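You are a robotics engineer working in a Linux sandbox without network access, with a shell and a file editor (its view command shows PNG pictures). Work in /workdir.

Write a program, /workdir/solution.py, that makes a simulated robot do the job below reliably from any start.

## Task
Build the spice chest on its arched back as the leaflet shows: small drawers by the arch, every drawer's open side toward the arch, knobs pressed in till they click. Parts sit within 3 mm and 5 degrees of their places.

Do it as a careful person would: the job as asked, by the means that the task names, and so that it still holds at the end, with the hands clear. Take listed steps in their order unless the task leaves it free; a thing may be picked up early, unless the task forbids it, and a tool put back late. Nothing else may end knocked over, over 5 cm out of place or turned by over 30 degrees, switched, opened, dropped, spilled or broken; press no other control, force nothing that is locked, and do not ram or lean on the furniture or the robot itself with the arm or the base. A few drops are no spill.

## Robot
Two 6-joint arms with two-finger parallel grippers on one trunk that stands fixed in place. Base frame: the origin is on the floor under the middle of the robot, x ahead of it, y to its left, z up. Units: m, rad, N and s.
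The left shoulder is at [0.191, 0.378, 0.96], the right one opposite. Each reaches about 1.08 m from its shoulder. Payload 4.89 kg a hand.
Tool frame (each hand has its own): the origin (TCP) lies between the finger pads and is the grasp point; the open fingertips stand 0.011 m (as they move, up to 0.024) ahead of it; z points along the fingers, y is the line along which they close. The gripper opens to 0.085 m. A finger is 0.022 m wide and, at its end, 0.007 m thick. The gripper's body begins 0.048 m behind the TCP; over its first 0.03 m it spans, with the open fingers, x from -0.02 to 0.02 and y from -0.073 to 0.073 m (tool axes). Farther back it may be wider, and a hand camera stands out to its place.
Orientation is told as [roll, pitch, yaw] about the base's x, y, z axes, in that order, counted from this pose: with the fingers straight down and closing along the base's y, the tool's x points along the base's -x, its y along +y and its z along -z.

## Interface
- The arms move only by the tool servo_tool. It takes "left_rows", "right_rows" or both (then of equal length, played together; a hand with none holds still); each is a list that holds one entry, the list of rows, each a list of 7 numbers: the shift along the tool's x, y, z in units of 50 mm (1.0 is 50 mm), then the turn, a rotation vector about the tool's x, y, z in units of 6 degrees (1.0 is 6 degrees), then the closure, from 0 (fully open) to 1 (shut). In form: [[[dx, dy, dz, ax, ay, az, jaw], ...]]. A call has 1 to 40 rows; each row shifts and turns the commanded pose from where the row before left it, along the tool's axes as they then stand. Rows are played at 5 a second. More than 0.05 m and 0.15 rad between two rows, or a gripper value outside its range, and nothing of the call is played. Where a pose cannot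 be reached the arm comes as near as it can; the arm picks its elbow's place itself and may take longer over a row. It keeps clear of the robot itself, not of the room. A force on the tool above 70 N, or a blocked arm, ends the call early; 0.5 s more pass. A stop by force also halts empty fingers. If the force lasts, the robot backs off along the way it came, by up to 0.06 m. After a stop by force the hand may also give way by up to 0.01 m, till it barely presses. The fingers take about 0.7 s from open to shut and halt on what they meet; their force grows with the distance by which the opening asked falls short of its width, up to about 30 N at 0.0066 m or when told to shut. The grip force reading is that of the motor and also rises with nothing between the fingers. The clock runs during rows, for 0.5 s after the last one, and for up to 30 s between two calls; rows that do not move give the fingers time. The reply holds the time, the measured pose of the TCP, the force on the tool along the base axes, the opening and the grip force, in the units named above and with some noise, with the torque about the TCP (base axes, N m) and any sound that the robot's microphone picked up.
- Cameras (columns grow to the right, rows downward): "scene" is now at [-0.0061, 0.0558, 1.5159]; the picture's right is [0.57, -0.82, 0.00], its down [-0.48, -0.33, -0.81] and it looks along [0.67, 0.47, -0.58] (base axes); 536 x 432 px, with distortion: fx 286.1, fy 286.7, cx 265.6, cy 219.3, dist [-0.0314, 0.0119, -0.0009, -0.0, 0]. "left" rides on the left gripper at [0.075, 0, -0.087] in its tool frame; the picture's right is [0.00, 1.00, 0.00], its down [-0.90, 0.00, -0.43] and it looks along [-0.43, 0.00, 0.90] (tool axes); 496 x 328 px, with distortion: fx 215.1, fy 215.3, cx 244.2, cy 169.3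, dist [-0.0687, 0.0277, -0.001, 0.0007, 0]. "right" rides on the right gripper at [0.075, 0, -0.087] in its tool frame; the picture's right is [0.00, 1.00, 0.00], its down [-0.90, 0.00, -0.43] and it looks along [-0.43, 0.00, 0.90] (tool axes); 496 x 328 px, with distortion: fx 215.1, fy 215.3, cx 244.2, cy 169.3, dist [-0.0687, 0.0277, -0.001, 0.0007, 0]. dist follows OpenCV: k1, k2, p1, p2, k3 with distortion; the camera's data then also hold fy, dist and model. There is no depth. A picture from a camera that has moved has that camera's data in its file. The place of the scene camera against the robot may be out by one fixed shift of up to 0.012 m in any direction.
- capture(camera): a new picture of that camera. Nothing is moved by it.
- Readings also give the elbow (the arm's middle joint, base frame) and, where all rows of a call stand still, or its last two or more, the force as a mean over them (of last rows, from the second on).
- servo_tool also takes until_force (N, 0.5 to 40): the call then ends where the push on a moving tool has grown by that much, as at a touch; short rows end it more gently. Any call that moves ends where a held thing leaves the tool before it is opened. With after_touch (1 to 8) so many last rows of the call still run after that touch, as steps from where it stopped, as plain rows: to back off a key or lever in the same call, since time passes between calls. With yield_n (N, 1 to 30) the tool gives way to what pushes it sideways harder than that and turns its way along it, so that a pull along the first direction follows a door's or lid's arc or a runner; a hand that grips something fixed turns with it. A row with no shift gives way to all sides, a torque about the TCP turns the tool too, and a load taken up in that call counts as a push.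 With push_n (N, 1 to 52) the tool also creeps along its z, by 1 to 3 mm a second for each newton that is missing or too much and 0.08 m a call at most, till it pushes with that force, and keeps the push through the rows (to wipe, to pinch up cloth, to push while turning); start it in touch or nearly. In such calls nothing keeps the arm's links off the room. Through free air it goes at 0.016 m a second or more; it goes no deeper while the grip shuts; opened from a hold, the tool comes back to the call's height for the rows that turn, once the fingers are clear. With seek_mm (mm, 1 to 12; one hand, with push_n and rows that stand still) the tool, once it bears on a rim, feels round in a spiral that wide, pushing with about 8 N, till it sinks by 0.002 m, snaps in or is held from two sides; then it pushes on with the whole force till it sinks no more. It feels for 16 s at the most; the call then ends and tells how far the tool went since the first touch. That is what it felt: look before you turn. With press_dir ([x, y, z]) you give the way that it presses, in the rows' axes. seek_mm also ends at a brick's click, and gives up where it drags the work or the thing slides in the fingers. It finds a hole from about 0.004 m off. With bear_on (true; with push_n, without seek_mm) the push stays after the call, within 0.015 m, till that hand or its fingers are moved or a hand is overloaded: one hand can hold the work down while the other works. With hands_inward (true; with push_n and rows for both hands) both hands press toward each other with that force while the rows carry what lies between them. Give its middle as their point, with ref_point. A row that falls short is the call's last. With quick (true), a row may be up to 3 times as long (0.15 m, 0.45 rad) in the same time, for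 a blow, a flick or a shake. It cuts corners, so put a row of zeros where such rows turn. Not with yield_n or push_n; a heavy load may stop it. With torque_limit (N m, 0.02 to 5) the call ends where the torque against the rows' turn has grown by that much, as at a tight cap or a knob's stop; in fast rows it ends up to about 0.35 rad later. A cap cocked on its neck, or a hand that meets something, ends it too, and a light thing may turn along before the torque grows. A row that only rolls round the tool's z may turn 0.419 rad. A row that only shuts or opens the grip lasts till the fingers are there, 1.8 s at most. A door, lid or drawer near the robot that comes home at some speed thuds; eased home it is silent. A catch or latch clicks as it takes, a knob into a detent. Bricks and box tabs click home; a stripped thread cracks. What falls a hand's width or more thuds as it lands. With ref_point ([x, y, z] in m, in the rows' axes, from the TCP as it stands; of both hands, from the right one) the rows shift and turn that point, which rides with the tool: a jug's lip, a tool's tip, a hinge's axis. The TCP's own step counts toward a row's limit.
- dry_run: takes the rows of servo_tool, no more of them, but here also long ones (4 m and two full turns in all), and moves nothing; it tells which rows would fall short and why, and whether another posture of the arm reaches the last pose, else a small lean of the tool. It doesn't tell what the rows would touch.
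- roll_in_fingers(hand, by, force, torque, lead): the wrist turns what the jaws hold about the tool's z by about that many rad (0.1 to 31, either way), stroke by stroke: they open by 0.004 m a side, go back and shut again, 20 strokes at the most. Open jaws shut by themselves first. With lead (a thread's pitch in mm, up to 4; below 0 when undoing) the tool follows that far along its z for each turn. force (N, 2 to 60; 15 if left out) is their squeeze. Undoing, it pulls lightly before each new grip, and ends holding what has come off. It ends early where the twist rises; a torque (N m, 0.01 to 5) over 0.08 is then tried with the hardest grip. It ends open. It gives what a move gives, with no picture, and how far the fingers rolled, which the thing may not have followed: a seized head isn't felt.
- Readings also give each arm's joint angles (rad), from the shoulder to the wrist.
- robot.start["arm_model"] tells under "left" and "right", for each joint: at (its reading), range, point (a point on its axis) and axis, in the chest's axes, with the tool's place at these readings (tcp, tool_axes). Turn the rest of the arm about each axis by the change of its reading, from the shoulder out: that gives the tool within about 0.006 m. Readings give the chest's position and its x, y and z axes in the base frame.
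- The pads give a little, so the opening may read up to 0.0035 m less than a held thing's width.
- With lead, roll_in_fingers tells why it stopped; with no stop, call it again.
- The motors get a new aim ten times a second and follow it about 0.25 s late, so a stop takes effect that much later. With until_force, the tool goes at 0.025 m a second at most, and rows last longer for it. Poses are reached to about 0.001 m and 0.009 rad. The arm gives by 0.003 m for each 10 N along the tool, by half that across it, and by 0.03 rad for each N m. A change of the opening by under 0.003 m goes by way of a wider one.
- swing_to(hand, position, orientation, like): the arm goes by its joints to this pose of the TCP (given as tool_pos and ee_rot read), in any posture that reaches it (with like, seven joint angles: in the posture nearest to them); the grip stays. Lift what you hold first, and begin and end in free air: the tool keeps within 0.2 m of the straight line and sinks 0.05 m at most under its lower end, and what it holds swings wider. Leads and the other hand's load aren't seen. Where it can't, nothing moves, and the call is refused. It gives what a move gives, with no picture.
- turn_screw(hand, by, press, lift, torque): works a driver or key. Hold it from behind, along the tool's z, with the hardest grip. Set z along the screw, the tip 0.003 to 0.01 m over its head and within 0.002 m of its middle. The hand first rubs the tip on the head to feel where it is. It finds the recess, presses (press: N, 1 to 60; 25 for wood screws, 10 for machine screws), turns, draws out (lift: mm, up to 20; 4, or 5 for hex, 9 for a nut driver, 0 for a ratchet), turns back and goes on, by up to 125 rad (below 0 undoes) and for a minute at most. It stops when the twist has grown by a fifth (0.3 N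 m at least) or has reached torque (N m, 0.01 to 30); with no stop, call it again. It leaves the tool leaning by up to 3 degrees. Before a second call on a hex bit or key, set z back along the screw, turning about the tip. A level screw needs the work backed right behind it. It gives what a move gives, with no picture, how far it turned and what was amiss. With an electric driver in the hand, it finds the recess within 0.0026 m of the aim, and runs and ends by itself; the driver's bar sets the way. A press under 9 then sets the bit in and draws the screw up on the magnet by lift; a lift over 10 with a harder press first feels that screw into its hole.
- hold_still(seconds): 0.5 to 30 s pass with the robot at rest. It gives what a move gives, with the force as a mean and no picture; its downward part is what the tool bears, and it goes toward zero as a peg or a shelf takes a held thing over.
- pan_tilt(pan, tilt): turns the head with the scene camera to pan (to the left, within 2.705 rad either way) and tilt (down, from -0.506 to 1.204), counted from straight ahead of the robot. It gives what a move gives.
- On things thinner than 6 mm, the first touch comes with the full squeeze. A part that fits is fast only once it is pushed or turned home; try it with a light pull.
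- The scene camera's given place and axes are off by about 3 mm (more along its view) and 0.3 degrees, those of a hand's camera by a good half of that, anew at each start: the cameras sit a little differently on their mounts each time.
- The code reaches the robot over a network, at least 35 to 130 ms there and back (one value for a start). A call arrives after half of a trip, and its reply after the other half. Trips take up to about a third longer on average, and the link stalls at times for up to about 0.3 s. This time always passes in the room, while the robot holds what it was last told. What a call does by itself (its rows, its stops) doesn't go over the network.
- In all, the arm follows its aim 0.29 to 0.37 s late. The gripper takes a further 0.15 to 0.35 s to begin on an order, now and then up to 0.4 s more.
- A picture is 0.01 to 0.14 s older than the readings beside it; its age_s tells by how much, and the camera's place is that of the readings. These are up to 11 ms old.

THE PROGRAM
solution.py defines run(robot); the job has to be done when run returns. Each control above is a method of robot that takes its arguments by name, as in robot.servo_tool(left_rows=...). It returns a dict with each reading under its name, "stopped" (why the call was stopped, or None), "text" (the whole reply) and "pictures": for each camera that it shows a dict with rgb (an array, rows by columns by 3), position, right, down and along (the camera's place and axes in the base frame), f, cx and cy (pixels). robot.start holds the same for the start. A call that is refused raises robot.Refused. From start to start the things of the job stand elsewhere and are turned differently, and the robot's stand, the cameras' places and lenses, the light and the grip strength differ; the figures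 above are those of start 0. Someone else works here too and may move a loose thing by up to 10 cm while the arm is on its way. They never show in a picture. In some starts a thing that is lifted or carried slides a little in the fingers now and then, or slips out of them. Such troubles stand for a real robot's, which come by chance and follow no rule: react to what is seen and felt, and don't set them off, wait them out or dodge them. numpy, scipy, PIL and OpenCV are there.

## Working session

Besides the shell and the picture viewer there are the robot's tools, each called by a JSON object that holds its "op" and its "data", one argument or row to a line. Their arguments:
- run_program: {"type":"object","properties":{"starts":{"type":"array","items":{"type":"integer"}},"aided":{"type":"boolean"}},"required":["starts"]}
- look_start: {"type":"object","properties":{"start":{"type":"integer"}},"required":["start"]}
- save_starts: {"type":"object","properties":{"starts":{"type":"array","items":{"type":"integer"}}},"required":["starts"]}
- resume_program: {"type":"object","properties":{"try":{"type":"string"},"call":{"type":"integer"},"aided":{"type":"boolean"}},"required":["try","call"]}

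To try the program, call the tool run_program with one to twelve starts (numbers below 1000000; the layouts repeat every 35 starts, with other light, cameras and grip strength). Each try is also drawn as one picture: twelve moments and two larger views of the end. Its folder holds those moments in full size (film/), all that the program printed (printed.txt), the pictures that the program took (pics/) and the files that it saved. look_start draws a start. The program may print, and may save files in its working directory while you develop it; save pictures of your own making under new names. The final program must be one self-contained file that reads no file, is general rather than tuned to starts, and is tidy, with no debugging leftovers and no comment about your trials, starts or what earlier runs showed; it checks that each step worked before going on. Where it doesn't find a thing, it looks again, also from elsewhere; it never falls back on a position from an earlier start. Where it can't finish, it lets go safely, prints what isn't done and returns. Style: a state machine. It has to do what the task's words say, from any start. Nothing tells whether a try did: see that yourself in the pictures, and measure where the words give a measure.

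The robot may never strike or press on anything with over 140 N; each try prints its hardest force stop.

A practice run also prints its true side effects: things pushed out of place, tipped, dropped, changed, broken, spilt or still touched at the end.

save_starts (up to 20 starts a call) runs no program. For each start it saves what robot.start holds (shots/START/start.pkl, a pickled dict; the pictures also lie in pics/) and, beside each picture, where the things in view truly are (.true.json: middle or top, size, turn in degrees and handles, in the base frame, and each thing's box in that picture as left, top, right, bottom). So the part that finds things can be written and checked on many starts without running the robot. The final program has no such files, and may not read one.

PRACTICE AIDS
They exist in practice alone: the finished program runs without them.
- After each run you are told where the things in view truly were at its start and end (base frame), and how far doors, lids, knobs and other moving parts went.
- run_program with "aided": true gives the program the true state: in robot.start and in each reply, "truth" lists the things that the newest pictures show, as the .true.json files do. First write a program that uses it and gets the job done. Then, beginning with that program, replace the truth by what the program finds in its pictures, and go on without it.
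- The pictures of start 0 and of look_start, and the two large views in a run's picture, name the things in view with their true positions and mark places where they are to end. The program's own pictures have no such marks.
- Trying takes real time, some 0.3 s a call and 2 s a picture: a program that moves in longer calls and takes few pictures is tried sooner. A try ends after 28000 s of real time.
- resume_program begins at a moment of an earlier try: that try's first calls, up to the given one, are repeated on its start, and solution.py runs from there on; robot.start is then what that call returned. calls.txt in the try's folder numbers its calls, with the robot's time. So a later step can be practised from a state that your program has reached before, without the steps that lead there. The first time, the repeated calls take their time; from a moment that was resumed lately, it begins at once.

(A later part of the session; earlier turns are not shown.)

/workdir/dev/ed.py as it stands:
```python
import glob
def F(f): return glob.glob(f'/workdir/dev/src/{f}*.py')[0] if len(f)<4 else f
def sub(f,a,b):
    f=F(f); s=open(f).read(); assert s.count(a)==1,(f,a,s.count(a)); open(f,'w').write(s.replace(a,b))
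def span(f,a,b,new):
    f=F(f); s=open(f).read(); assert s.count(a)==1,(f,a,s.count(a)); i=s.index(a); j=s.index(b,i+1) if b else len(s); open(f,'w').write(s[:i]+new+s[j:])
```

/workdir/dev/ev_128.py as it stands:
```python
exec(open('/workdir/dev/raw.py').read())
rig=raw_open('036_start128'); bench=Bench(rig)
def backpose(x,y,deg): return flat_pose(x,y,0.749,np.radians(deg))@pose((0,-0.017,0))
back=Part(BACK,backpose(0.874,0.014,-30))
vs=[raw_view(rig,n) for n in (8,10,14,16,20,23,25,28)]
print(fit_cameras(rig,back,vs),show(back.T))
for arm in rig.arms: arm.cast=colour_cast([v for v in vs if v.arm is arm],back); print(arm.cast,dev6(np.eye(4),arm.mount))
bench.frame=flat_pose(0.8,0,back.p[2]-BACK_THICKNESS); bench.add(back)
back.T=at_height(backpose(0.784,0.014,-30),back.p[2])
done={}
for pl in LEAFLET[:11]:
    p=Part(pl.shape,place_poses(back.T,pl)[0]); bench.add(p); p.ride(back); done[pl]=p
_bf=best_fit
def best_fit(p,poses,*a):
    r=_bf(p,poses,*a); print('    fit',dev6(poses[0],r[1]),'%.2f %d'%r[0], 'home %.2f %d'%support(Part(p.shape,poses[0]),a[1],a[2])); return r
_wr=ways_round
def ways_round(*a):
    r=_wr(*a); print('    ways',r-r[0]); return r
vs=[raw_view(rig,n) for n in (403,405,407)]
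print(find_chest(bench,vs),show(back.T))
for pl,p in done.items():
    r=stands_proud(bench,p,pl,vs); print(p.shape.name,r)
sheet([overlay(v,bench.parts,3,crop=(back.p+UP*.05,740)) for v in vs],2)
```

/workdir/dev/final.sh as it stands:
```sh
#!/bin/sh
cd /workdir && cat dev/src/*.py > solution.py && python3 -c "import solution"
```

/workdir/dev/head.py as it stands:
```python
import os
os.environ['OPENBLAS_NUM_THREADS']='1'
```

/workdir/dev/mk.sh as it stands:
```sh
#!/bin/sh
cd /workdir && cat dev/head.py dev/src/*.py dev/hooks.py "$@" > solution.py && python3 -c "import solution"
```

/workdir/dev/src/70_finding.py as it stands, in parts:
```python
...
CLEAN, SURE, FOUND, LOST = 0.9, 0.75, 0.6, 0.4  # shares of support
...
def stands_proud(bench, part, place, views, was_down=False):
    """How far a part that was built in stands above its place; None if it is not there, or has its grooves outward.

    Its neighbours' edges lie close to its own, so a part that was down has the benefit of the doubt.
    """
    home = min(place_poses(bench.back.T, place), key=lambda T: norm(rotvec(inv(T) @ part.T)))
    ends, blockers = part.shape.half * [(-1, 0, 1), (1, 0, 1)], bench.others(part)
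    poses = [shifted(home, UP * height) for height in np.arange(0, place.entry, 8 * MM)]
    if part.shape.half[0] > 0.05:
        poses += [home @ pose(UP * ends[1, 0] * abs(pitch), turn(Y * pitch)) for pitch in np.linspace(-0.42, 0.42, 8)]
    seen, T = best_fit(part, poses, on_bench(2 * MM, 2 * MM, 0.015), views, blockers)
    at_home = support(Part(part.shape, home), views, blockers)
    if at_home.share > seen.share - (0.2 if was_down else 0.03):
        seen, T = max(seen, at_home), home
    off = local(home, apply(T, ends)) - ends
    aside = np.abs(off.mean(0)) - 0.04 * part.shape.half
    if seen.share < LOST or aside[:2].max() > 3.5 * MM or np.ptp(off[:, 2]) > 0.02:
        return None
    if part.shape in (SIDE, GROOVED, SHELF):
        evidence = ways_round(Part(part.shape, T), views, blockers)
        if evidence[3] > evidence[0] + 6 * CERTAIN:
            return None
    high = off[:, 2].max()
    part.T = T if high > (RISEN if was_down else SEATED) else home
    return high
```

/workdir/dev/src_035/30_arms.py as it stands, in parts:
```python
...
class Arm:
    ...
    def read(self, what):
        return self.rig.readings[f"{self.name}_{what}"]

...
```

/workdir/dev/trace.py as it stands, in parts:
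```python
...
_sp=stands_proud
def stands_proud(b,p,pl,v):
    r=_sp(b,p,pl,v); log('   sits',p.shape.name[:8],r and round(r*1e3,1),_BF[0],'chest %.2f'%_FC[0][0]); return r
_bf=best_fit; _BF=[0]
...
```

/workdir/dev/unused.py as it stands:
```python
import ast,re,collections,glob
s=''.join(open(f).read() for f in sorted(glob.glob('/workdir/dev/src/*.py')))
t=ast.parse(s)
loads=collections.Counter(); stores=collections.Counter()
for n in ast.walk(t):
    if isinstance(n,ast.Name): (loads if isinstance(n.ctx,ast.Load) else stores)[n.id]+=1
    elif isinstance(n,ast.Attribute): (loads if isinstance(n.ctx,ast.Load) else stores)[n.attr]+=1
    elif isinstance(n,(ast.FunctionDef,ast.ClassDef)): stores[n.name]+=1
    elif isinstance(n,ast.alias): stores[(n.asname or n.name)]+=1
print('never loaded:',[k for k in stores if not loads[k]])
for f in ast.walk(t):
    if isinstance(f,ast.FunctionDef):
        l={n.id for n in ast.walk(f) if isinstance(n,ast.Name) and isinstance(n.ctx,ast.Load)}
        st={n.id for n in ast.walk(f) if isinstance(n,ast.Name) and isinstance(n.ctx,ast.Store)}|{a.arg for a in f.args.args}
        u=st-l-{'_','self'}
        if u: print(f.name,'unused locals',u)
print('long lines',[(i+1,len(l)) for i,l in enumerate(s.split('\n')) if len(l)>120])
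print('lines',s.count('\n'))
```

```bash
cd /workdir; cat > /tmp/e.py <<'E'
exec(open('dev/ed.py').read())
sub('70','''    if at_home.share > seen.share - (0.2 if was_down else 0.03):
        seen, T = max(seen, at_home), home
''','''    if at_home.share > max(LOST, seen.share - (0.2 if was_down else 0.03)):
        seen, T = at_home, home
''')
E
python3 /tmp/e.py; sed -i 's/stands_proud(bench,p,pl,vs)/stands_proud(bench,p,pl,vs,p.shape is not WIDE)/' dev/ev_128.py; python3 dev/ev_128.py | grep -v '^  '; cat dev/ev_slide.py; cat dev/ev_measure.py; cat dev/smoke.py; cat dev/whole.py | head -60
```

```text
Support(share=0.9486931728503156, count=2232) (865.6 -0.3 747.2) yaw -30.07 tilt 0.04
[-0.02  0.   -0.  ] [0.5 -0.1 3.5]mm [-1 -1 2]mrad
[ 0.02  0.   -0.05] [0.1 0.5 1.8]mm [-2 -3 3]mrad
Support(share=np.float64(0.7530460924195488), count=np.float64(4136.0)) (775.8 -0.6 747.4) yaw -30.02 tilt 0.03
side 6.938893903907228e-18
side 6.938893903907228e-18
plain dovetailed board 6.245004513516506e-17
grooved dovetailed board 6.245004513516506e-17
shelf 1.3877787807814457e-17
divider -6.938893903907228e-18
divider -6.938893903907228e-18
small drawer 5.551115123125783e-17
small drawer 5.551115123125783e-17
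small drawer 5.551115123125783e-17
wide drawer 0.0028286903869575025
"""does the lengthwise scan in best_fit ever take over in recorded good runs?"""
exec(open('/workdir/dev/off.py').read())
import re
_sl=slid_along
def both(p,f):
    global slid_along
    T0=p.T; slid_along=lambda s,T,v,b:T; a=f(); Ta=p.T; p.T=T0; slid_along=_sl; c=f(); return a,c,Ta,p.T
def one(run):
    rig=open_run(run[5:]); L=open(run+'/log.txt').read(); out=[]; n=0
    for m in re.finditer(r'>> (pick|hand_over|align|enter|check|inspect) (.*?)(?=>> )',L,re.S):
        st=m.group(1); cs=[int(n) for n in re.findall(r'#(\d+) capture',m.group(2))]
        groups=[cs[i:i+2] for i in range(0,min(len(cs),4),2)] if st=='enter' else [cs]
        for g in groups:
            if not g: continue
            vs=[getview(rig,k) for k in g]; b=getbench(rig,vs[-1])
            if st=='pick':
                arm=vs[-1].arm; ps=[min(b.loose(*BOARDS,*DRAWERS,KNOB),key=lambda p:norm((p.p-arm.T[:3,3])[:2]))]
            elif st in('check','inspect'): fit_chest(b,vs); ps=b.built if st=='inspect' else [p for p in b.built if any(p.shape.name.startswith(x) for x in re.findall(r'sits (\S+)',m.group(2)))]
            else: ps=[p for p in b.parts if p.carrier in rig.arms]
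            for p in ps:
                if p.shape not in (*LONG_BOARDS,WIDE): continue
                def f():
                    if st=='pick': s,p.T=best_fit(p,[p.T],on_bench(4*MM,.5*MM),vs,b.others(p)+b.rack); return s
                    if st in('check','inspect'):
                        pl=min((q for q in LEAFLET if q.shape is p.shape),key=lambda q:norm(place_poses(b.back.T,q)[0][:3,3]-p.p)); return stands_proud(b,p,pl,vs)
                    return fit_in_hand(b,p,vs)
                a,c,Ta,Tc=both(p,f); n+=1
                if norm((Ta-Tc)[:3,3])>1*MM or c is None: out.append(f'{run} {st} {g} {p.shape.name} {a} {c} {dev6(Ta,Tc)}')
    return out+[f'{run} n={n}']
if __name__=='__main__':
    import multiprocessing as mp
    for o in mp.Pool(2).imap(one,sys.argv[1:]): print('\n'.join(o),flush=True)
exec(open('/workdir/dev/off.py').read())
for run in sys.argv[1:]:
    rig=open_run(run); L=open(rig.dir+'/log.txt').read().split('\n'); o=[]; o2=[]; k=0
    for i,l in enumerate(L):
        if l.startswith('>> check'):
            n=int(L[i+1].split()[0][1:]); vs=[getview(rig,n),getview(rig,n+1)]; b=getbench(rig,vs[0])
            pl,p=[(pl,p) for pl in LEAFLET for p in b.built if p.shape is pl.shape and norm(p.offset[:2,3]-(pl.x,pl.y))<.01][-1]
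            fit_chest(b,vs,{p:on_bench(MM)}); h=stands_proud(b,p,pl,vs); o.append(p.shape.name[:2]+':'+('None' if h is None else '%.1f'%(h*1e3)))
        if l.startswith('>> align'):
            n=int(L[i+1].split()[0][1:]) if 'capture' in L[i+1] else int(L[i+2].split()[0][1:])
            vs=[getview(rig,n),getview(rig,n+1)]; b=getbench(rig,vs[0]); p=[q for q in b.parts if q.carrier in rig.arms][0]
            s=fit_chest(b,vs,reaches=(6,3,1.5)); t=fit_in_hand(b,p,vs); o2.append('%.2f/%.2f'%(s.share,t.share))
    print(run,*o); print('    ',*o2)
exec(open('/workdir/dev/off.py').read())
for d in sys.argv[1:] or ['017_start1']:
    rig=open_run(d.split('/')[-1]); ns=caps(rig); vs=[getview(rig,n) for n in ns[11:14]]; b=getbench(rig,vs[0])
    identify(b,vs,apply(b.frame,(0,.25,.08)),.22,True)
    if len(ns)>19:
        vs=[getview(rig,n) for n in ns[14:20]]; identify(b,vs,apply(b.frame,(-.05,-.3,.08)),.3,True)
    ps=sorted(b.parts[1:],key=lambda p:(p.shape not in BOARDS,p.p[0]))
    print(d[5:],*[f'{p.shape.name[:4]}{round(np.degrees(heading(p.T[:3,0])))}'+('U' if p.T[2,2]<0 else '')+(str((p.evidence[0]-p.evidence[1:]).round().astype(int)) if p.shape in WRONG_FLIPS else '') for p in ps])
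"""whole.py N runs...: mock builds from the first choose of each run; N>0 moves the back at random N times"""
exec(open('/workdir/dev/mock.py').read())
def one(a):
    run,k=a; f=sorted(glob.glob(run+'/s*_choose.job'))[0]; m=Mock(pickle.load(open(run+'/first.pkl','rb'))); job=getjob(f,m); m.job=job; m.r.update(job.rig.readings); vars(job).setdefault('seated',set()); job.within_reach=False; job.bench.parts=[p for p in job.bench.parts if p.shape is not KNOB or local(job.bench.frame,p.p)[1]<0]
    b=job.bench; rng=np.random.default_rng(k); T0=b.back.T; t0=time.time()
    for _ in range(200*(k>0)):
        b.back.T=spun(shifted(T0,direction(rng.uniform(0,7))*rng.uniform(.03,.1)),rng.uniform(-.3,.3))
        if clearance(b.back.boxes,b.others(b.back)+b.rack)>.005 and b.on_table(corners(b.back.boxes),-.04): break
        b.back.T=T0
    T0=b.back.T; n=11+len(b.loose(KNOB)); seq=play(job,n)
    return f"{run[5:]} {k} {'ok' if len(job.done)==n else 'FAIL %d'%len(job.done)} {((b.back.p-T0[:3,3])[:2]*1e3).round()} {seq} {time.time()-t0:.0f}s"
if __name__=='__main__':
    import multiprocessing as mp
    N=int(sys.argv[1])
    for r in mp.Pool(2).imap(one,[(r,k) for r in sys.argv[2:] if glob.glob(r+'/s*_choose.job') for k in (range(1,N+1) or [0])]): print(r,flush=True)
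```

```bash
cd /workdir; sed -i 's/^def stands_proud(b,p,pl,v):/def stands_proud(b,p,pl,v,**k):/; s/r=_sp(b,p,pl,v);/r=_sp(b,p,pl,v,**k);/' dev/trace.py; sh dev/final.sh; python3 dev/unused.py; sh dev/mk.sh dev/trace.py; rm -rf dev/src_037; cp -r dev/src dev/src_037
```

```text
never loaded: ['_']
match_silhouette unused locals {'score'}
edges_from unused locals {'eye'}
consider unused locals {'seen', 'best'}
long lines []
lines 2428
```

{"op": "run_program", "data": {
  "starts": [133,134,135,136,137,138,139,140,141,142,143,144]
}}

```text
start 133: the program ran to its end; ended at 286 s after 73 calls; force stops 0; side effects: none; picture: runs/037_start133/film.png
truly, at the start (base frame, m): arched chest back middle [0.78, 0.045, 0.75], turned -90.0 degrees; chest side middle [0.655, 0.312, 0.781], turned -180.0 degrees; chest side middle [0.7, 0.312, 0.781], turned -180.0 degrees; plain dovetailed board middle [0.745, 0.312, 0.781], turned -90.0 degrees; grooved dovetailed board middle [0.79, 0.312, 0.781], turned -90.0 degrees; chest shelf board middle [0.835, 0.312, 0.781], turned -90.0 degrees; chest divider middle [0.88, 0.357, 0.781], turned 0.0 degrees; chest divider middle [0.88, 0.267, 0.781], turned 0.0 degrees; wide spice drawer middle [0.67, -0.251, 0.775], turned -91.0 degrees; small spice drawer middle [0.636, 0.006, 0.775], turned -73.0 degrees; small spice drawer middle [0.763, -0.219, 0.775], turned -31.0 degrees; small spice drawer middle [0.698, -0.398, 0.775], turned 95.0 degrees; walnut drawer knob middle [0.935, -0.161, 0.755], turned 51.0 degrees; walnut drawer knob middle [0.845, -0.175, 0.767], turned -91.0 degrees; walnut drawer knob middle [0.906, -0.225, 0.755], turned -124.0 degrees; walnut drawer knob middle [0.859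, -0.33, 0.755], turned 103.0 degrees
truly, at the end (base frame, m): arched chest back middle [0.78, 0.045, 0.75], turned -90.0 degrees; chest side middle [0.655, 0.312, 0.781], turned -180.0 degrees; chest side middle [0.7, 0.312, 0.781], turned -180.0 degrees; plain dovetailed board middle [0.745, 0.312, 0.781], turned -90.0 degrees; grooved dovetailed board middle [0.79, 0.312, 0.781], turned -90.0 degrees; chest shelf board middle [0.835, 0.312, 0.781], turned -90.0 degrees; chest divider middle [0.88, 0.357, 0.781], turned 0.0 degrees; chest divider middle [0.88, 0.267, 0.781], turned 0.0 degrees; wide spice drawer middle [0.67, -0.251, 0.775], turned -91.0 degrees; small spice drawer middle [0.636, 0.006, 0.775], turned -73.0 degrees; small spice drawer middle [0.763, -0.219, 0.775], turned -31.0 degrees; small spice drawer middle [0.698, -0.398, 0.775], turned 95.0 degrees; walnut drawer knob middle [0.935, -0.161, 0.755], turned 51.0 degrees; walnut drawer knob middle [0.845, -0.175, 0.767], turned -91.0 degrees; walnut drawer knob middle [0.906, -0.225, 0.755], turned -124.0 degrees; walnut drawer knob middle [0.859, -0.33, 0.755], turned 103.0 degrees
survey: the side is not to be found
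CRASH TypeError("unsupported operand type(s) for -: 'tuple' and 'NoneType'")

start 134: the program ran to its end; ended at 882 s after 460 calls; force stops 0; side effects: none; picture: runs/037_start134/film.png
truly, at the start (base frame, m): arched chest back middle [0.821, -0.017, 0.75], turned -88.0 degrees; chest side middle [0.655, 0.262, 0.781], turned -180.0 degrees; chest side middle [0.7, 0.262, 0.781], turned -180.0 degrees; plain dovetailed board middle [0.745, 0.262, 0.781], turned -90.0 degrees; grooved dovetailed board middle [0.79, 0.262, 0.781], turned -90.0 degrees; chest shelf board middle [0.835, 0.262, 0.781], turned -90.0 degrees; chest divider middle [0.88, 0.307, 0.781], turned 0.0 degrees; chest divider middle [0.88, 0.217, 0.781], turned 0.0 degrees; wide spice drawer middle [0.662, -0.288, 0.775], turned -90.0 degrees; small spice drawer middle [0.67, -0.1, 0.775], turned -123.0 degrees; small spice drawer middle [0.771, -0.201, 0.775], turned 92.0 degrees; small spice drawer middle [0.767, -0.342, 0.775], turned -102.0 degrees; walnut drawer knob middle [0.958, -0.149, 0.755], turned 156.0 degrees; walnut drawer knob middle [0.913, -0.225, 0.755], turned 117.0 degrees; walnut drawer knob middle [0.81, -0.275, 0.749], turned -98.0 degrees; walnut drawer knob middle [0.952, -0.355, 0.755], turned -133.0 degrees
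truly, at the end (base frame, m): arched chest back middle [0.79, 0.011, 0.75], turned -87.0 degrees; chest side middle [0.778, -0.09, 0.784], turned 93.0 degrees; chest side middle [0.769, 0.11, 0.784], turned -87.0 degrees; plain dovetailed board middle [0.711, 0.007, 0.784], turned 93.0 degrees; grooved dovetailed board middle [0.836, 0.013, 0.784], turned -87.0 degrees; chest shelf board middle [0.773, 0.01, 0.784], turned -87.0 degrees; chest divider middle [0.806, -0.021, 0.784], turned -87.0 degrees; chest divider middle [0.802, 0.044, 0.784], turned 93.0 degrees; wide spice drawer middle [0.743, 0.009, 0.784], turned -87.0 degrees; small spice drawer middle [0.801, 0.077, 0.784], turned -88.0 degrees; small spice drawer middle [0.804, 0.012, 0.784], turned -87.0 degrees; small spice drawer middle [0.807, -0.054, 0.784], turned -87.0 degrees; walnut drawer knob middle [0.743, 0.009, 0.824], turned 159.0 degrees; walnut drawer knob middle [0.801, 0.077, 0.824], turned 121.0 degrees; walnut drawer knob middle [0.807, -0.054, 0.824], turned 173.0 degrees; walnut drawer knob middle [0.804, 0.012, 0.824], turned -132.0 degrees
The spice chest is built.

start 135: the program ran to its end; ended at 826 s after 477 calls; force stops 0; side effects: none; picture: runs/037_start135/film.png
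truly, at the start (base frame, m): arched chest back middle [0.769, 0.072, 0.75], turned -91.0 degrees; chest side middle [0.655, 0.312, 0.781], turned -180.0 degrees; chest side middle [0.7, 0.312, 0.781], turned -180.0 degrees; plain dovetailed board middle [0.745, 0.312, 0.781], turned -90.0 degrees; grooved dovetailed board middle [0.79, 0.312, 0.781], turned -90.0 degrees; chest shelf board middle [0.835, 0.312, 0.781], turned -90.0 degrees; chest divider middle [0.88, 0.357, 0.781], turned 0.0 degrees; chest divider middle [0.88, 0.267, 0.781], turned 0.0 degrees; wide spice drawer middle [0.663, -0.163, 0.775], turned -79.0 degrees; small spice drawer middle [0.77, -0.12, 0.775], turned -124.0 degrees; small spice drawer middle [0.773, -0.237, 0.775], turned 78.0 degrees; small spice drawer middle [0.731, -0.343, 0.775], turned 99.0 degrees; walnut drawer knob middle [0.857, -0.092, 0.748], turned 16.0 degrees; walnut drawer knob middle [0.901, -0.236, 0.755], turned 12.0 degrees; walnut drawer knob middle [0.933, -0.295, 0.755], turned -180.0 degrees; walnut drawer knob middle [0.858, -0.35, 0.755], turned 76.0 degrees
truly, at the end (base frame, m): arched chest back middle [0.769, 0.07, 0.75], turned -91.0 degrees; chest side middle [0.75, -0.029, 0.784], turned 89.0 degrees; chest side middle [0.754, 0.171, 0.784], turned -91.0 degrees; plain dovetailed board middle [0.69, 0.072, 0.784], turned -91.0 degrees; grooved dovetailed board middle [0.814, 0.07, 0.784], turned -91.0 degrees; chest shelf board middle [0.752, 0.071, 0.784], turned -91.0 degrees; chest divider middle [0.783, 0.103, 0.784], turned 89.0 degrees; chest divider middle [0.783, 0.038, 0.784], turned 89.0 degrees; wide spice drawer middle [0.721, 0.072, 0.784], turned -91.0 degrees; small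 spice drawer middle [0.781, 0.005, 0.784], turned -91.0 degrees; small spice drawer middle [0.782, 0.07, 0.784], turned -91.0 degrees; small spice drawer middle [0.784, 0.136, 0.784], turned -91.0 degrees; walnut drawer knob middle [0.781, 0.005, 0.824], turned -83.0 degrees; walnut drawer knob middle [0.782, 0.07, 0.824], turned 11.0 degrees; walnut drawer knob middle [0.721, 0.072, 0.824], turned -179.0 degrees; walnut drawer knob middle [0.784, 0.136, 0.824], turned -14.0 degrees
The spice chest is built.

start 136: the program ran to its end; ended at 870 s after 463 calls; force stops 0; side effects: none; picture: runs/037_start136/film.png
truly, at the start (base frame, m): arched chest back middle [0.823, 0.121, 0.75], turned -85.0 degrees; chest side middle [0.655, 0.362, 0.781], turned -180.0 degrees; chest side middle [0.7, 0.362, 0.781], turned -180.0 degrees; plain dovetailed board middle [0.745, 0.362, 0.781], turned -90.0 degrees; grooved dovetailed board middle [0.79, 0.362, 0.781], turned -90.0 degrees; chest shelf board middle [0.835, 0.362, 0.781], turned -90.0 degrees; chest divider middle [0.88, 0.407, 0.781], turned 0.0 degrees; chest divider middle [0.88, 0.317, 0.781], turned 0.0 degrees; wide spice drawer middle [0.644, -0.162, 0.775], turned -86.0 degrees; small spice drawer middle [0.736, -0.068, 0.775], turned 27.0 degrees; small spice drawer middle [0.752, -0.185, 0.775], turned 116.0 degrees; small spice drawer middle [0.733, -0.329, 0.775], turned 102.0 degrees; walnut drawer knob middle [0.962, -0.114, 0.755], turned 135.0 degrees; walnut drawer knob middle [0.911, -0.154, 0.755], turned -134.0 degrees; walnut drawer knob middle [0.819, -0.201, 0.755], turned 70.0 degrees; walnut drawer knob middle [0.936, -0.276, 0.755], turned 15.0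 degrees
truly, at the end (base frame, m): arched chest back middle [0.705, 0.104, 0.75], turned -84.0 degrees; chest side middle [0.698, 0.003, 0.784], turned 96.0 degrees; chest side middle [0.678, 0.202, 0.784], turned -84.0 degrees; plain dovetailed board middle [0.626, 0.096, 0.784], turned 96.0 degrees; grooved dovetailed board middle [0.75, 0.108, 0.784], turned -84.0 degrees; chest shelf board middle [0.688, 0.102, 0.784], turned -84.0 degrees; chest divider middle [0.715, 0.138, 0.784], turned 96.0 degrees; chest divider middle [0.721, 0.072, 0.784], turned 96.0 degrees; wide spice drawer middle [0.658, 0.1, 0.784], turned -84.0 degrees; small spice drawer middle [0.725, 0.04, 0.784], turned -84.0 degrees; small spice drawer middle [0.719, 0.105, 0.784], turned -84.0 degrees; small spice drawer middle [0.712, 0.17, 0.784], turned -84.0 degrees; walnut drawer knob middle [0.658, 0.1, 0.824], turned 118.0 degrees; walnut drawer knob middle [0.725, 0.04, 0.824], turned -129.0 degrees; walnut drawer knob middle [0.712, 0.17, 0.824], turned 74.0 degrees; walnut drawer knob middle [0.719, 0.105, 0.824], turned 20.0 degrees
carry: the right arm stopped in row 19 (right hand): the held thing left the tool; the commanded pose is now the measured one
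The spice chest is built.

start 137: the program ran to its end; ended at 842 s after 468 calls; force stops 0; side effects: none; picture: runs/037_start137/film.png
truly, at the start (base frame, m): arched chest back middle [0.803, -0.037, 0.75], turned -70.0 degrees; chest side middle [0.655, 0.212, 0.781], turned -180.0 degrees; chest side middle [0.7, 0.212, 0.781], turned -180.0 degrees; plain dovetailed board middle [0.745, 0.212, 0.781], turned -90.0 degrees; grooved dovetailed board middle [0.79, 0.212, 0.781], turned -90.0 degrees; chest shelf board middle [0.835, 0.212, 0.781], turned -90.0 degrees; chest divider middle [0.88, 0.257, 0.781], turned 0.0 degrees; chest divider middle [0.88, 0.167, 0.781], turned 0.0 degrees; wide spice drawer middle [0.678, -0.324, 0.775], turned -81.0 degrees; small spice drawer middle [0.784, -0.219, 0.775], turned -100.0 degrees; small spice drawer middle [0.775, -0.358, 0.775], turned 87.0 degrees; small spice drawer middle [0.81, -0.52, 0.775], turned -9.0 degrees; walnut drawer knob middle [0.934, -0.215, 0.755], turned 95.0 degrees; walnut drawer knob middle [0.859, -0.277, 0.767], turned -90.0 degrees; walnut drawer knob middle [0.817, -0.321, 0.748], turned 75.0 degrees; walnut drawer knob middle [0.916, -0.395, 0.755], turned 162.0 degrees
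truly, at the end (base frame, m): arched chest back middle [0.727, -0.035, 0.75], turned -71.0 degrees; chest side middle [0.744, -0.135, 0.784], turned 109.0 degrees; chest side middle [0.678, 0.054, 0.784], turned -71.0 degrees; plain dovetailed board middle [0.653, -0.061, 0.784], turned 109.0 degrees; grooved dovetailed board middle [0.77, -0.021, 0.784], turned -71.0 degrees; chest shelf board middle [0.711, -0.041, 0.784], turned -71.0 degrees; chest divider middle [0.73, 0.0, 0.784], turned -71.0 degrees; chest divider middle [0.751, -0.062, 0.784], turned 109.0 degrees; wide spice drawer middle [0.682, -0.051, 0.784], turned -71.0 degrees; small spice drawer middle [0.762, -0.093, 0.784], turned -71.0 degrees; small spice drawer middle [0.719, 0.032, 0.784], turned -71.0 degrees; small spice drawer middle [0.741, -0.031, 0.784], turned -71.0 degrees; walnut drawer knob middle [0.741, -0.031, 0.824], turned 93.0 degrees; walnut drawer knob middle [0.719, 0.032, 0.824], turned -94.0 degrees; walnut drawer knob middle [0.682, -0.051, 0.824], turned -15.0 degrees; walnut drawer knob middle [0.762, -0.093, 0.824], turned 159.0 degrees
The spice chest is built.

start 138: the program ran to its end; ended at 883 s after 507 calls; force stops 0; side effects: none; picture: runs/037_start138/film.png
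truly, at the start (base frame, m): arched chest back middle [0.738, 0.023, 0.75], turned -15.0 degrees; chest side middle [0.655, 0.262, 0.781], turned -180.0 degrees; chest side middle [0.7, 0.262, 0.781], turned -180.0 degrees; plain dovetailed board middle [0.745, 0.262, 0.781], turned -90.0 degrees; grooved dovetailed board middle [0.79, 0.262, 0.781], turned -90.0 degrees; chest shelf board middle [0.835, 0.262, 0.781], turned -90.0 degrees; chest divider middle [0.88, 0.307, 0.781], turned 0.0 degrees; chest divider middle [0.88, 0.217, 0.781], turned 0.0 degrees; wide spice drawer middle [0.675, -0.319, 0.775], turned -86.0 degrees; small spice drawer middle [0.684, -0.158, 0.775], turned -125.0 degrees; small spice drawer middle [0.748, -0.265, 0.775], turned 85.0 degrees; small spice drawer middle [0.756, -0.387, 0.775], turned -101.0 degrees; walnut drawer knob middle [0.906, -0.2, 0.755], turned 47.0 degrees; walnut drawer knob middle [0.97, -0.23, 0.755], turned 148.0 degrees; walnut drawer knob middle [0.901, -0.291, 0.755], turned 45.0 degrees; walnut drawer knob middle [0.879, -0.352, 0.755], turned 131.0 degrees
truly, at the end (base frame, m): arched chest back middle [0.738, 0.021, 0.75], turned -14.0 degrees; chest side middle [0.831, -0.02, 0.784], turned 166.0 degrees; chest side middle [0.637, 0.029, 0.784], turned -14.0 degrees; plain dovetailed board middle [0.718, -0.056, 0.784], turned 166.0 degrees; grooved dovetailed board middle [0.75, 0.065, 0.784], turned -14.0 degrees; chest shelf board middle [0.734, 0.005, 0.784], turned -14.0 degrees; chest divider middle [0.774, 0.027, 0.784], turned 166.0 degrees; chest divider middle [0.71, 0.042, 0.784], turned 166.0 degrees; wide spice drawer middle [0.726, -0.024, 0.784], turned -14.0 degrees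; small spice drawer middle [0.679, 0.051, 0.784], turned -14.0 degrees; small spice drawer middle [0.805, 0.018, 0.784], turned -14.0 degrees; small spice drawer middle [0.741, 0.035, 0.784], turned -14.0 degrees; walnut drawer knob middle [0.741, 0.035, 0.824], turned 57.0 degrees; walnut drawer knob middle [0.726, -0.024, 0.824], turned 156.0 degrees; walnut drawer knob middle [0.805, 0.018, 0.824], turned 54.0 degrees; walnut drawer knob middle [0.679, 0.051, 0.824], turned 139.0 degrees
The spice chest is built.

start 139: the program ran to its end; ended at 865 s after 488 calls; force stops 0; side effects: none; picture: runs/037_start139/film.png
truly, at the start (base frame, m): arched chest back middle [0.807, 0.007, 0.75], turned -89.0 degrees; chest side middle [0.655, 0.262, 0.781], turned -180.0 degrees; chest side middle [0.7, 0.262, 0.781], turned -180.0 degrees; plain dovetailed board middle [0.745, 0.262, 0.781], turned -90.0 degrees; grooved dovetailed board middle [0.79, 0.262, 0.781], turned -90.0 degrees; chest shelf board middle [0.835, 0.262, 0.781], turned -90.0 degrees; chest divider middle [0.88, 0.307, 0.781], turned 0.0 degrees; chest divider middle [0.88, 0.217, 0.781], turned 0.0 degrees; wide spice drawer middle [0.659, -0.233, 0.775], turned -92.0 degrees; small spice drawer middle [0.768, -0.166, 0.775], turned 139.0 degrees; small spice drawer middle [0.759, -0.291, 0.775], turned 108.0 degrees; small spice drawer middle [0.77, -0.447, 0.775], turned 145.0 degrees; walnut drawer knob middle [0.915, -0.185, 0.755], turned -97.0 degrees; walnut drawer knob middle [0.753, -0.247, 0.748], turned 92.0 degrees; walnut drawer knob middle [0.902, -0.31, 0.755], turned -103.0 degrees; walnut drawer knob middle [0.881, -0.421, 0.755], turned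 136.0 degrees
truly, at the end (base frame, m): arched chest back middle [0.718, 0.006, 0.75], turned -89.0 degrees; chest side middle [0.703, -0.094, 0.784], turned 91.0 degrees; chest side middle [0.698, 0.106, 0.784], turned -89.0 degrees; plain dovetailed board middle [0.638, 0.004, 0.784], turned 91.0 degrees; grooved dovetailed board middle [0.763, 0.007, 0.784], turned -89.0 degrees; chest shelf board middle [0.7, 0.005, 0.784], turned -89.0 degrees; chest divider middle [0.731, 0.038, 0.784], turned 91.0 degrees; chest divider middle [0.731, -0.027, 0.784], turned 91.0 degrees; wide spice drawer middle [0.671, 0.004, 0.784], turned -89.0 degrees; small spice drawer middle [0.732, -0.06, 0.784], turned -89.0 degrees; small spice drawer middle [0.73, 0.072, 0.784], turned -89.0 degrees; small spice drawer middle [0.732, 0.005, 0.784], turned -89.0 degrees; walnut drawer knob middle [0.671, 0.004, 0.824], turned -95.0 degrees; walnut drawer knob middle [0.73, 0.072, 0.824], turned 80.0 degrees; walnut drawer knob middle [0.732, 0.005, 0.824], turned -101.0 degrees; walnut drawer knob middle [0.732, -0.06, 0.824], turned 138.0 degrees
carry: the left arm stopped in row 13 (left hand): the held thing left the tool; the commanded pose is now the measured one
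The spice chest is built.

start 140: the program ran to its end; ended at 908 s after 519 calls; force stops 0; side effects: none; picture: runs/037_start140/film.png
truly, at the start (base frame, m): arched chest back middle [0.61, 0.475, 0.75], turned 50.0 degrees; chest side middle [0.349, 0.578, 0.781], turned -135.0 degrees; chest side middle [0.381, 0.609, 0.781], turned -135.0 degrees; plain dovetailed board middle [0.412, 0.641, 0.781], turned -45.0 degrees; grooved dovetailed board middle [0.444, 0.673, 0.781], turned -45.0 degrees; chest shelf board middle [0.476, 0.705, 0.781], turned -45.0 degrees; chest divider middle [0.476, 0.769, 0.781], turned 45.0 degrees; chest divider middle [0.54, 0.705, 0.781], turned 45.0 degrees; wide spice drawer middle [0.771, 0.153, 0.775], turned 116.0 degrees; small spice drawer middle [0.682, 0.311, 0.775], turned 74.0 degrees; small spice drawer middle [0.786, 0.293, 0.775], turned 126.0 degrees; small spice drawer middle [0.938, 0.171, 0.775], turned -26.0 degrees; walnut drawer knob middle [0.979, 0.262, 0.755], turned -82.0 degrees
truly, at the end (base frame, m): arched chest back middle [0.611, 0.474, 0.75], turned 49.0 degrees; chest side middle [0.559, 0.387, 0.784], turned 49.0 degrees; chest side middle [0.689, 0.539, 0.784], turned -131.0 degrees; plain dovetailed board middle [0.671, 0.422, 0.784], turned -131.0 degrees; grooved dovetailed board middle [0.576, 0.504, 0.784], turned 49.0 degrees; chest shelf board middle [0.624, 0.463, 0.784], turned 49.0 degrees; chest divider middle [0.579, 0.457, 0.784], turned -131.0 degrees; chest divider middle [0.621, 0.508, 0.784], turned 49.0 degrees; wide spice drawer middle [0.647, 0.442, 0.784], turned 49.0 degrees; small spice drawer middle [0.557, 0.433, 0.784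], turned 49.0 degrees; small spice drawer middle [0.643, 0.533, 0.784], turned 50.0 degrees; small spice drawer middle [0.6, 0.482, 0.784], turned 49.0 degrees; walnut drawer knob middle [0.6, 0.482, 0.824], turned -77.0 degrees; walnut drawer knob middle [0.647, 0.442, 0.824], turned -63.0 degrees; walnut drawer knob middle [0.643, 0.533, 0.824], turned 55.0 degrees; walnut drawer knob middle [0.557, 0.433, 0.824], turned -55.0 degrees
carry: there is no free way for the left arm
The spice chest is built.

start 141: the program ran to its end; ended at 444 s after 168 calls; force stops 0; side effects: none; picture: runs/037_start141/film.png
truly, at the start (base frame, m): arched chest back middle [0.89, -0.028, 0.75], turned -93.0 degrees; chest side middle [0.705, 0.212, 0.781], turned -180.0 degrees; chest side middle [0.75, 0.212, 0.781], turned -180.0 degrees; plain dovetailed board middle [0.795, 0.212, 0.781], turned -90.0 degrees; grooved dovetailed board middle [0.84, 0.212, 0.781], turned -90.0 degrees; chest shelf board middle [0.885, 0.212, 0.781], turned -90.0 degrees; chest divider middle [0.93, 0.257, 0.781], turned 0.0 degrees; chest divider middle [0.93, 0.167, 0.781], turned 0.0 degrees; wide spice drawer middle [0.697, -0.328, 0.775], turned -98.0 degrees; small spice drawer middle [0.694, -0.13, 0.775], turned -69.0 degrees; small spice drawer middle [0.863, -0.188, 0.775], turned -81.0 degrees; small spice drawer middle [0.698, -0.508, 0.775], turned -95.0 degrees; walnut drawer knob middle [0.991, -0.241, 0.755], turned -110.0 degrees; walnut drawer knob middle [0.953, -0.273, 0.755], turned -77.0 degrees; walnut drawer knob middle [0.859, -0.381, 0.755], turned -34.0 degrees; walnut drawer knob middle [0.936, -0.426, 0.755], turned -75.0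 degrees
truly, at the end (base frame, m): arched chest back middle [0.742, -0.029, 0.75], turned -94.0 degrees; chest side middle [0.705, 0.212, 0.781], turned -180.0 degrees; chest side middle [0.75, 0.212, 0.781], turned -180.0 degrees; plain dovetailed board middle [0.795, 0.212, 0.781], turned -90.0 degrees; grooved dovetailed board middle [0.84, 0.212, 0.781], turned -90.0 degrees; chest shelf board middle [0.885, 0.212, 0.781], turned -90.0 degrees; chest divider middle [0.93, 0.257, 0.781], turned 0.0 degrees; chest divider middle [0.93, 0.167, 0.781], turned 0.0 degrees; wide spice drawer middle [0.697, -0.328, 0.775], turned -98.0 degrees; small spice drawer middle [0.818, -0.525, 0.775], turned -90.0 degrees; small spice drawer middle [0.863, -0.188, 0.775], turned -81.0 degrees; small spice drawer middle [0.698, -0.508, 0.775], turned -95.0 degrees; walnut drawer knob middle [0.991, -0.241, 0.755], turned -110.0 degrees; walnut drawer knob middle [0.953, -0.273, 0.755], turned -77.0 degrees; walnut drawer knob middle [0.859, -0.381, 0.755], turned -34.0 degrees; walnut drawer knob middle [0.936, -0.426, 0.755], turned -75.0 degrees
pick: there is no free way for the left arm
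pick: there is no free way for the left arm
pick: there is no free way for the left arm
pick: there is no free way for the left arm
pick: there is no free way for the left arm
pick: there is no free way for the left arm
pick: there is no free way for the left arm
pick: there is no free way for the left arm
pick: there is no free way for the left arm
pick: there is no free way for the left arm
pick: there is no free way for the left arm
pick: there is no free way for the left arm
pick: there is no free way for the left arm
pick: there is no free way for the left arm
Not done: 2 x side, 1 x plain dovetailed board, 1 x grooved dovetailed board, 1 x shelf, 2 x divider, 3 x small drawer, 1 x wide drawer, 4 x knob

start 142: the program ran to its end; ended at 835 s after 463 calls; force stops 0; side effects: none; picture: runs/037_start142/film.png
truly, at the start (base frame, m): arched chest back middle [0.892, -0.006, 0.75], turned -76.0 degrees; chest side middle [0.705, 0.262, 0.781], turned -180.0 degrees; chest side middle [0.75, 0.262, 0.781], turned -180.0 degrees; plain dovetailed board middle [0.795, 0.262, 0.781], turned -90.0 degrees; grooved dovetailed board middle [0.84, 0.262, 0.781], turned -90.0 degrees; chest shelf board middle [0.885, 0.262, 0.781], turned -90.0 degrees; chest divider middle [0.93, 0.307, 0.781], turned 0.0 degrees; chest divider middle [0.93, 0.217, 0.781], turned 0.0 degrees; wide spice drawer middle [0.707, -0.241, 0.775], turned -103.0 degrees; small spice drawer middle [0.807, -0.186, 0.775], turned -96.0 degrees; small spice drawer middle [0.823, -0.277, 0.775], turned 120.0 degrees; small spice drawer middle [0.824, -0.389, 0.775], turned -85.0 degrees; walnut drawer knob middle [0.95, -0.211, 0.755], turned -75.0 degrees;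 walnut drawer knob middle [0.952, -0.263, 0.755], turned -123.0 degrees; walnut drawer knob middle [0.907, -0.285, 0.767], turned -90.0 degrees; walnut drawer knob middle [0.888, -0.4, 0.755], turned -95.0 degrees
truly, at the end (base frame, m): arched chest back middle [0.756, 0.007, 0.75], turned -76.0 degrees; chest side middle [0.764, -0.094, 0.784], turned 104.0 degrees; chest side middle [0.716, 0.1, 0.784], turned -76.0 degrees; plain dovetailed board middle [0.679, -0.012, 0.784], turned 104.0 degrees; grooved dovetailed board middle [0.8, 0.018, 0.784], turned -76.0 degrees; chest shelf board middle [0.739, 0.003, 0.784], turned -76.0 degrees; chest divider middle [0.761, 0.042, 0.784], turned -76.0 degrees; chest divider middle [0.777, -0.021, 0.784], turned 104.0 degrees; wide spice drawer middle [0.71, -0.005, 0.784], turned -76.0 degrees; small spice drawer middle [0.755, 0.074, 0.784], turned -76.0 degrees; small spice drawer middle [0.785, -0.053, 0.784], turned -76.0 degrees; small spice drawer middle [0.769, 0.011, 0.784], turned -76.0 degrees; walnut drawer knob middle [0.769, 0.011, 0.824], turned -84.0 degrees; walnut drawer knob middle [0.71, -0.005, 0.824], turned -131.0 degrees; walnut drawer knob middle [0.785, -0.053, 0.824], turned -99.0 degrees; walnut drawer knob middle [0.755, 0.074, 0.824], turned -104.0 degrees
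The spice chest is built.

start 143: the program ran to its end; ended at 859 s after 476 calls; force stops 0; side effects: none; picture: runs/037_start143/film.png
truly, at the start (base frame, m): arched chest back middle [0.888, 0.063, 0.75], turned -3.0 degrees; chest side middle [0.705, 0.312, 0.781], turned -180.0 degrees; chest side middle [0.75, 0.312, 0.781], turned -180.0 degrees; plain dovetailed board middle [0.795, 0.312, 0.781], turned -90.0 degrees; grooved dovetailed board middle [0.84, 0.312, 0.781], turned -90.0 degrees; chest shelf board middle [0.885, 0.312, 0.781], turned -90.0 degrees; chest divider middle [0.93, 0.357, 0.781], turned 0.0 degrees; chest divider middle [0.93, 0.267, 0.781], turned 0.0 degrees; wide spice drawer middle [0.702, -0.193, 0.775], turned -96.0 degrees; small spice drawer middle [0.703, 0.006, 0.775], turned -81.0 degrees; small spice drawer middle [0.821, -0.192, 0.775], turned 177.0 degrees; small spice drawer middle [0.802, -0.338, 0.775], turned 152.0 degrees; walnut drawer knob middle [0.965, -0.111, 0.755], turned 159.0 degrees; walnut drawer knob middle [0.977, -0.16, 0.755], turned -118.0 degrees; walnut drawer knob middle [0.865, -0.27, 0.755], turned 96.0 degrees; walnut drawer knob middle [0.938, -0.348, 0.755], turned -9.0 degrees
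truly, at the end (base frame, m): arched chest back middle [0.766, 0.075, 0.75], turned -3.0 degrees; chest side middle [0.865, 0.053, 0.784], turned 177.0 degrees; chest side middle [0.665, 0.063, 0.784], turned -3.0 degrees; plain dovetailed board middle [0.762, -0.004, 0.784], turned 177.0 degrees; grooved dovetailed board middle [0.768, 0.12, 0.784], turned -3.0 degrees; chest shelf board middle [0.765, 0.058, 0.784], turned -3.0 degrees; chest divider middle [0.734, 0.09, 0.784], turned -3.0 degrees; chest divider middle [0.8, 0.087, 0.784], turned 177.0 degrees; wide spice drawer middle [0.764, 0.028, 0.784], turned -3.0 degrees; small spice drawer middle [0.702, 0.092, 0.784], turned -3.0 degrees; small spice drawer middle [0.767, 0.089, 0.784], turned -3.0 degrees; small spice drawer middle [0.832, 0.085, 0.784], turned -3.0 degrees; walnut drawer knob middle [0.767, 0.089, 0.824], turned 155.0 degrees; walnut drawer knob middle [0.764, 0.028, 0.824], turned -120.0 degrees; walnut drawer knob middle [0.702, 0.092, 0.824], turned 93.0 degrees; walnut drawer knob middle [0.832, 0.085, 0.824], turned -12.0 degrees
The spice chest is built.

start 144: the program ran to its end; ended at 834 s after 464 calls; force stops 0; side effects: none; picture: runs/037_start144/film.png
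truly, at the start (base frame, m): arched chest back middle [0.891, -0.047, 0.75], turned -90.0 degrees; chest side middle [0.705, 0.212, 0.781], turned -180.0 degrees; chest side middle [0.75, 0.212, 0.781], turned -180.0 degrees; plain dovetailed board middle [0.795, 0.212, 0.781], turned -90.0 degrees; grooved dovetailed board middle [0.84, 0.212, 0.781], turned -90.0 degrees; chest shelf board middle [0.885, 0.212, 0.781], turned -90.0 degrees; chest divider middle [0.93, 0.257, 0.781], turned 0.0 degrees; chest divider middle [0.93, 0.167, 0.781], turned 0.0 degrees; wide spice drawer middle [0.711, -0.362, 0.775], turned -69.0 degrees; small spice drawer middle [0.732, -0.154, 0.775], turned -66.0 degrees; small spice drawer middle [0.839, -0.262, 0.775], turned 80.0 degrees; small spice drawer middle [0.822, -0.435, 0.775], turned 107.0 degrees; walnut drawer knob middle [0.973, -0.192, 0.755], turned -170.0 degrees; walnut drawer knob middle [0.926, -0.31, 0.767], turned -97.0 degrees; walnut drawer knob middle [0.96, -0.337, 0.755], turned -121.0 degrees; walnut drawer knob middle [0.988, -0.416, 0.755], turned 93.0 degrees
truly, at the end (base frame, m): arched chest back middle [0.758, -0.044, 0.75], turned -91.0 degrees; chest side middle [0.739, -0.144, 0.784], turned 89.0 degrees; chest side middle [0.743, 0.057, 0.784], turned -91.0 degrees; plain dovetailed board middle [0.679, -0.043, 0.784], turned 89.0 degrees; grooved dovetailed board middle [0.803, -0.045, 0.784], turned -91.0 degrees; chest shelf board middle [0.741, -0.043, 0.784], turned -91.0 degrees; chest divider middle [0.772, -0.011, 0.784], turned -92.0 degrees; chest divider middle [0.77, -0.077, 0.784], turned -91.0 degrees; wide spice drawer middle [0.711, -0.042, 0.784], turned -91.0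 degrees; small spice drawer middle [0.774, 0.022, 0.784], turned -91.0 degrees; small spice drawer middle [0.772, -0.044, 0.784], turned -92.0 degrees; small spice drawer middle [0.77, -0.109, 0.784], turned -91.0 degrees; walnut drawer knob middle [0.772, -0.044, 0.824], turned -171.0 degrees; walnut drawer knob middle [0.774, 0.022, 0.824], turned -100.0 degrees; walnut drawer knob middle [0.77, -0.109, 0.824], turned -123.0 degrees; walnut drawer knob middle [0.711, -0.042, 0.824], turned 92.0 degrees
The spice chest is built.
```

```bash
cd /workdir; grep -v '^  #' runs/037_start133/log.txt | cut -c1-170 | head -70; echo; grep -v '^  #' runs/037_start141/log.txt | cut -c1-170 | head -75
```

```text
>> locate side cpu1
   found arched back (764.3 44.5 746.7) yaw -89.76 tilt 0.05
>> calibrate side cpu3
>> survey side cpu10
   found wide drawer (669.9 -250.6 774.0) yaw 88.58 tilt 0.03
   orient flip False [   0.   -209.55 -209.55    0.  ] (669.9 -250.6 774.0) yaw 88.58 tilt 0.03
   found small drawer (762.6 -219.4 774.1) yaw 149.34 tilt 0.04
   orient flip True [  0.   -87.08 -71.56  -1.24] (762.6 -219.4 774.1) yaw -30.66 tilt 0.04
   found small drawer (635.4 6.2 774.1) yaw 106.75 tilt 0.01
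   orient flip False [  0.   -68.21 -68.21   0.  ] (635.4 6.2 774.1) yaw 106.75 tilt 0.01
   found knob block (844.8 -198.2 750.1) yaw 88.43 tilt 0.04
   found small drawer (697.8 -397.7 774.1) yaw 95.05 tilt 0.07
   orient flip False [   0.   -129.24 -129.24    0.  ] (697.8 -397.7 774.1) yaw 95.05 tilt 0.07
!! survey: the side is not to be found
>> recover side cpu160
>> choose side cpu160
>> survey side cpu160
   found grooved dovetailed board (768.6 34.2 752.1) yaw 90.18 tilt 82.51
   orient flip False [  0.   -43.64  -0.21 -43.68] (768.6 34.2 752.1) yaw 90.18 tilt 82.51
   found shelf (771.6 22.0 768.9) yaw -88.87 tilt 86.34
   orient flip False [ 0.   -5.38 -0.46 -4.84] (771.6 22.0 768.9) yaw -88.87 tilt 86.34
   found divider (816.4 -27.5 769.6) yaw 177.40 tilt 87.17
Traceback (most recent call last):
  File "solution.py", line 2554, in run
    job.run()
    ~~~~~~~^^
  File "solution.py", line 1857, in run
    state = state()
  File "solution.py", line 2504, in g
    r=f(self,*a,**k)
  File "solution.py", line 1947, in survey
    point = min(points, key=lambda point: norm(point - last_seen))
  File "solution.py", line 1947, in <lambda>
    point = min(points, key=lambda point: norm(point - last_seen))
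                                               ~~~~~~^~~~~~~~~~~
TypeError: unsupported operand type(s) for -: 'tuple' and 'NoneType'


>> locate side cpu0
   found arched back (874.3 -31.0 745.9) yaw -93.37 tilt 0.04
>> calibrate side cpu3
>> survey side cpu11
   found small drawer (863.8 -187.6 774.6) yaw 98.90 tilt 0.04
   orient flip True [  0.   -85.74 -42.33  -9.07] (863.8 -187.6 774.6) yaw -81.10 tilt 0.04
   found small drawer (694.0 -130.1 774.6) yaw 110.60 tilt 0.05
   orient flip False [  0.   -75.24 -75.24   0.  ] (694.0 -130.1 774.6) yaw 110.60 tilt 0.05
   found knob block (899.0 -337.5 750.7) yaw 88.38 tilt 0.02
   found wide drawer (696.6 -328.2 774.5) yaw 82.06 tilt 0.07
   orient flip False [   0.   -221.69 -221.69    0.  ] (696.6 -328.2 774.5) yaw 82.06 tilt 0.07
   found small drawer (697.5 -508.3 774.7) yaw 85.39 tilt 0.03
   orient flip False [  0.   -66.78 -66.78   0.  ] (697.5 -508.3 774.7) yaw 85.39 tilt 0.03
   found grooved dovetailed board (840.1 212.3 780.7) yaw 90.01 tilt 0.17
   orient flip False [  0.   -89.16  -0.02 -89.12] (840.1 212.3 780.7) yaw 90.01 tilt 0.17
   found shelf (885.4 212.0 780.7) yaw -90.20 tilt 0.10
   orient flip False [  0.   -30.49   0.05 -30.31] (885.4 212.0 780.7) yaw -90.20 tilt 0.10
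   found plain dovetailed board (794.6 211.7 780.7) yaw 90.10 tilt 0.07
   found side (749.2 201.3 780.7) yaw 91.02 tilt 0.01
   orient flip False [  0.   -30.46  -0.68 -29.05] (749.2 201.3 780.7) yaw 91.02 tilt 0.01
   found divider (929.9 166.9 780.7) yaw 90.46 tilt 0.03
   found divider (891.0 147.3 780.8) yaw 84.26 tilt 0.01
   found knob (990.9 -241.2 754.9) yaw 0.21 tilt 0.01
   found knob (952.9 -273.2 754.9) yaw -1.48 tilt 0.02
   found knob (936.7 -426.4 754.7) yaw 0.32 tilt 0.01
   found knob (858.6 -381.4 754.8) yaw -0.43 tilt 0.02
>> choose side cpu141
>> make_room side cpu141
>> pick side cpu141
   grasped small drawer right cost 0.00 (694.8 -130.2 774.2) yaw 110.28 tilt 0.40 w 0.0557 [-0.4 -0.7 -0.4]mm [1 -0 -3]mrad sup 0.91 124
>> dispatch side cpu141
>> set_down side cpu141
>> choose side cpu142
>> survey side cpu142
   found small drawer (818.2 -525.3 774.6) yaw 90.05 tilt 0.01
   orient flip True [   0.   -115.12  -86.74   -2.26] (818.2 -525.3 774.6) yaw -89.95 tilt 0.01
>> choose side cpu202
>> make_room side cpu202
>> draw_near side cpu202
   grasped arched back right cost 0.00 (872.4 -27.1 748.9) yaw -92.91 tilt 0.29 w 0.0681 [0.1 -0.4 0.2]mm [-0 -1 0]mrad sup 0.90 112
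>> choose side cpu203
>> make_room side cpu203
>> choose side cpu203
>> select side cpu203
>> pick side cpu203
!! pick: there is no free way for the left arm
>> recover side cpu203
>> choose side cpu203
>> select side cpu203
>> pick side cpu204
!! pick: there is no free way for the left arm
>> recover side cpu204
>> choose side cpu204
>> select side cpu204
>> pick side cpu204
!! pick: there is no free way for the left arm
>> recover side cpu204
>> choose side cpu205
>> select side cpu205
>> pick side cpu205
!! pick: there is no free way for the left arm
>> recover side cpu205
>> choose side cpu205
>> select side cpu205
>> pick side cpu205
!! pick: there is no free way for the left arm
>> recover side cpu206
>> choose side cpu206
>> select side cpu206
>> pick side cpu206
!! pick: there is no free way for the left arm
>> recover side cpu206
>> choose side cpu206
>> select side cpu206
>> pick side cpu206
```

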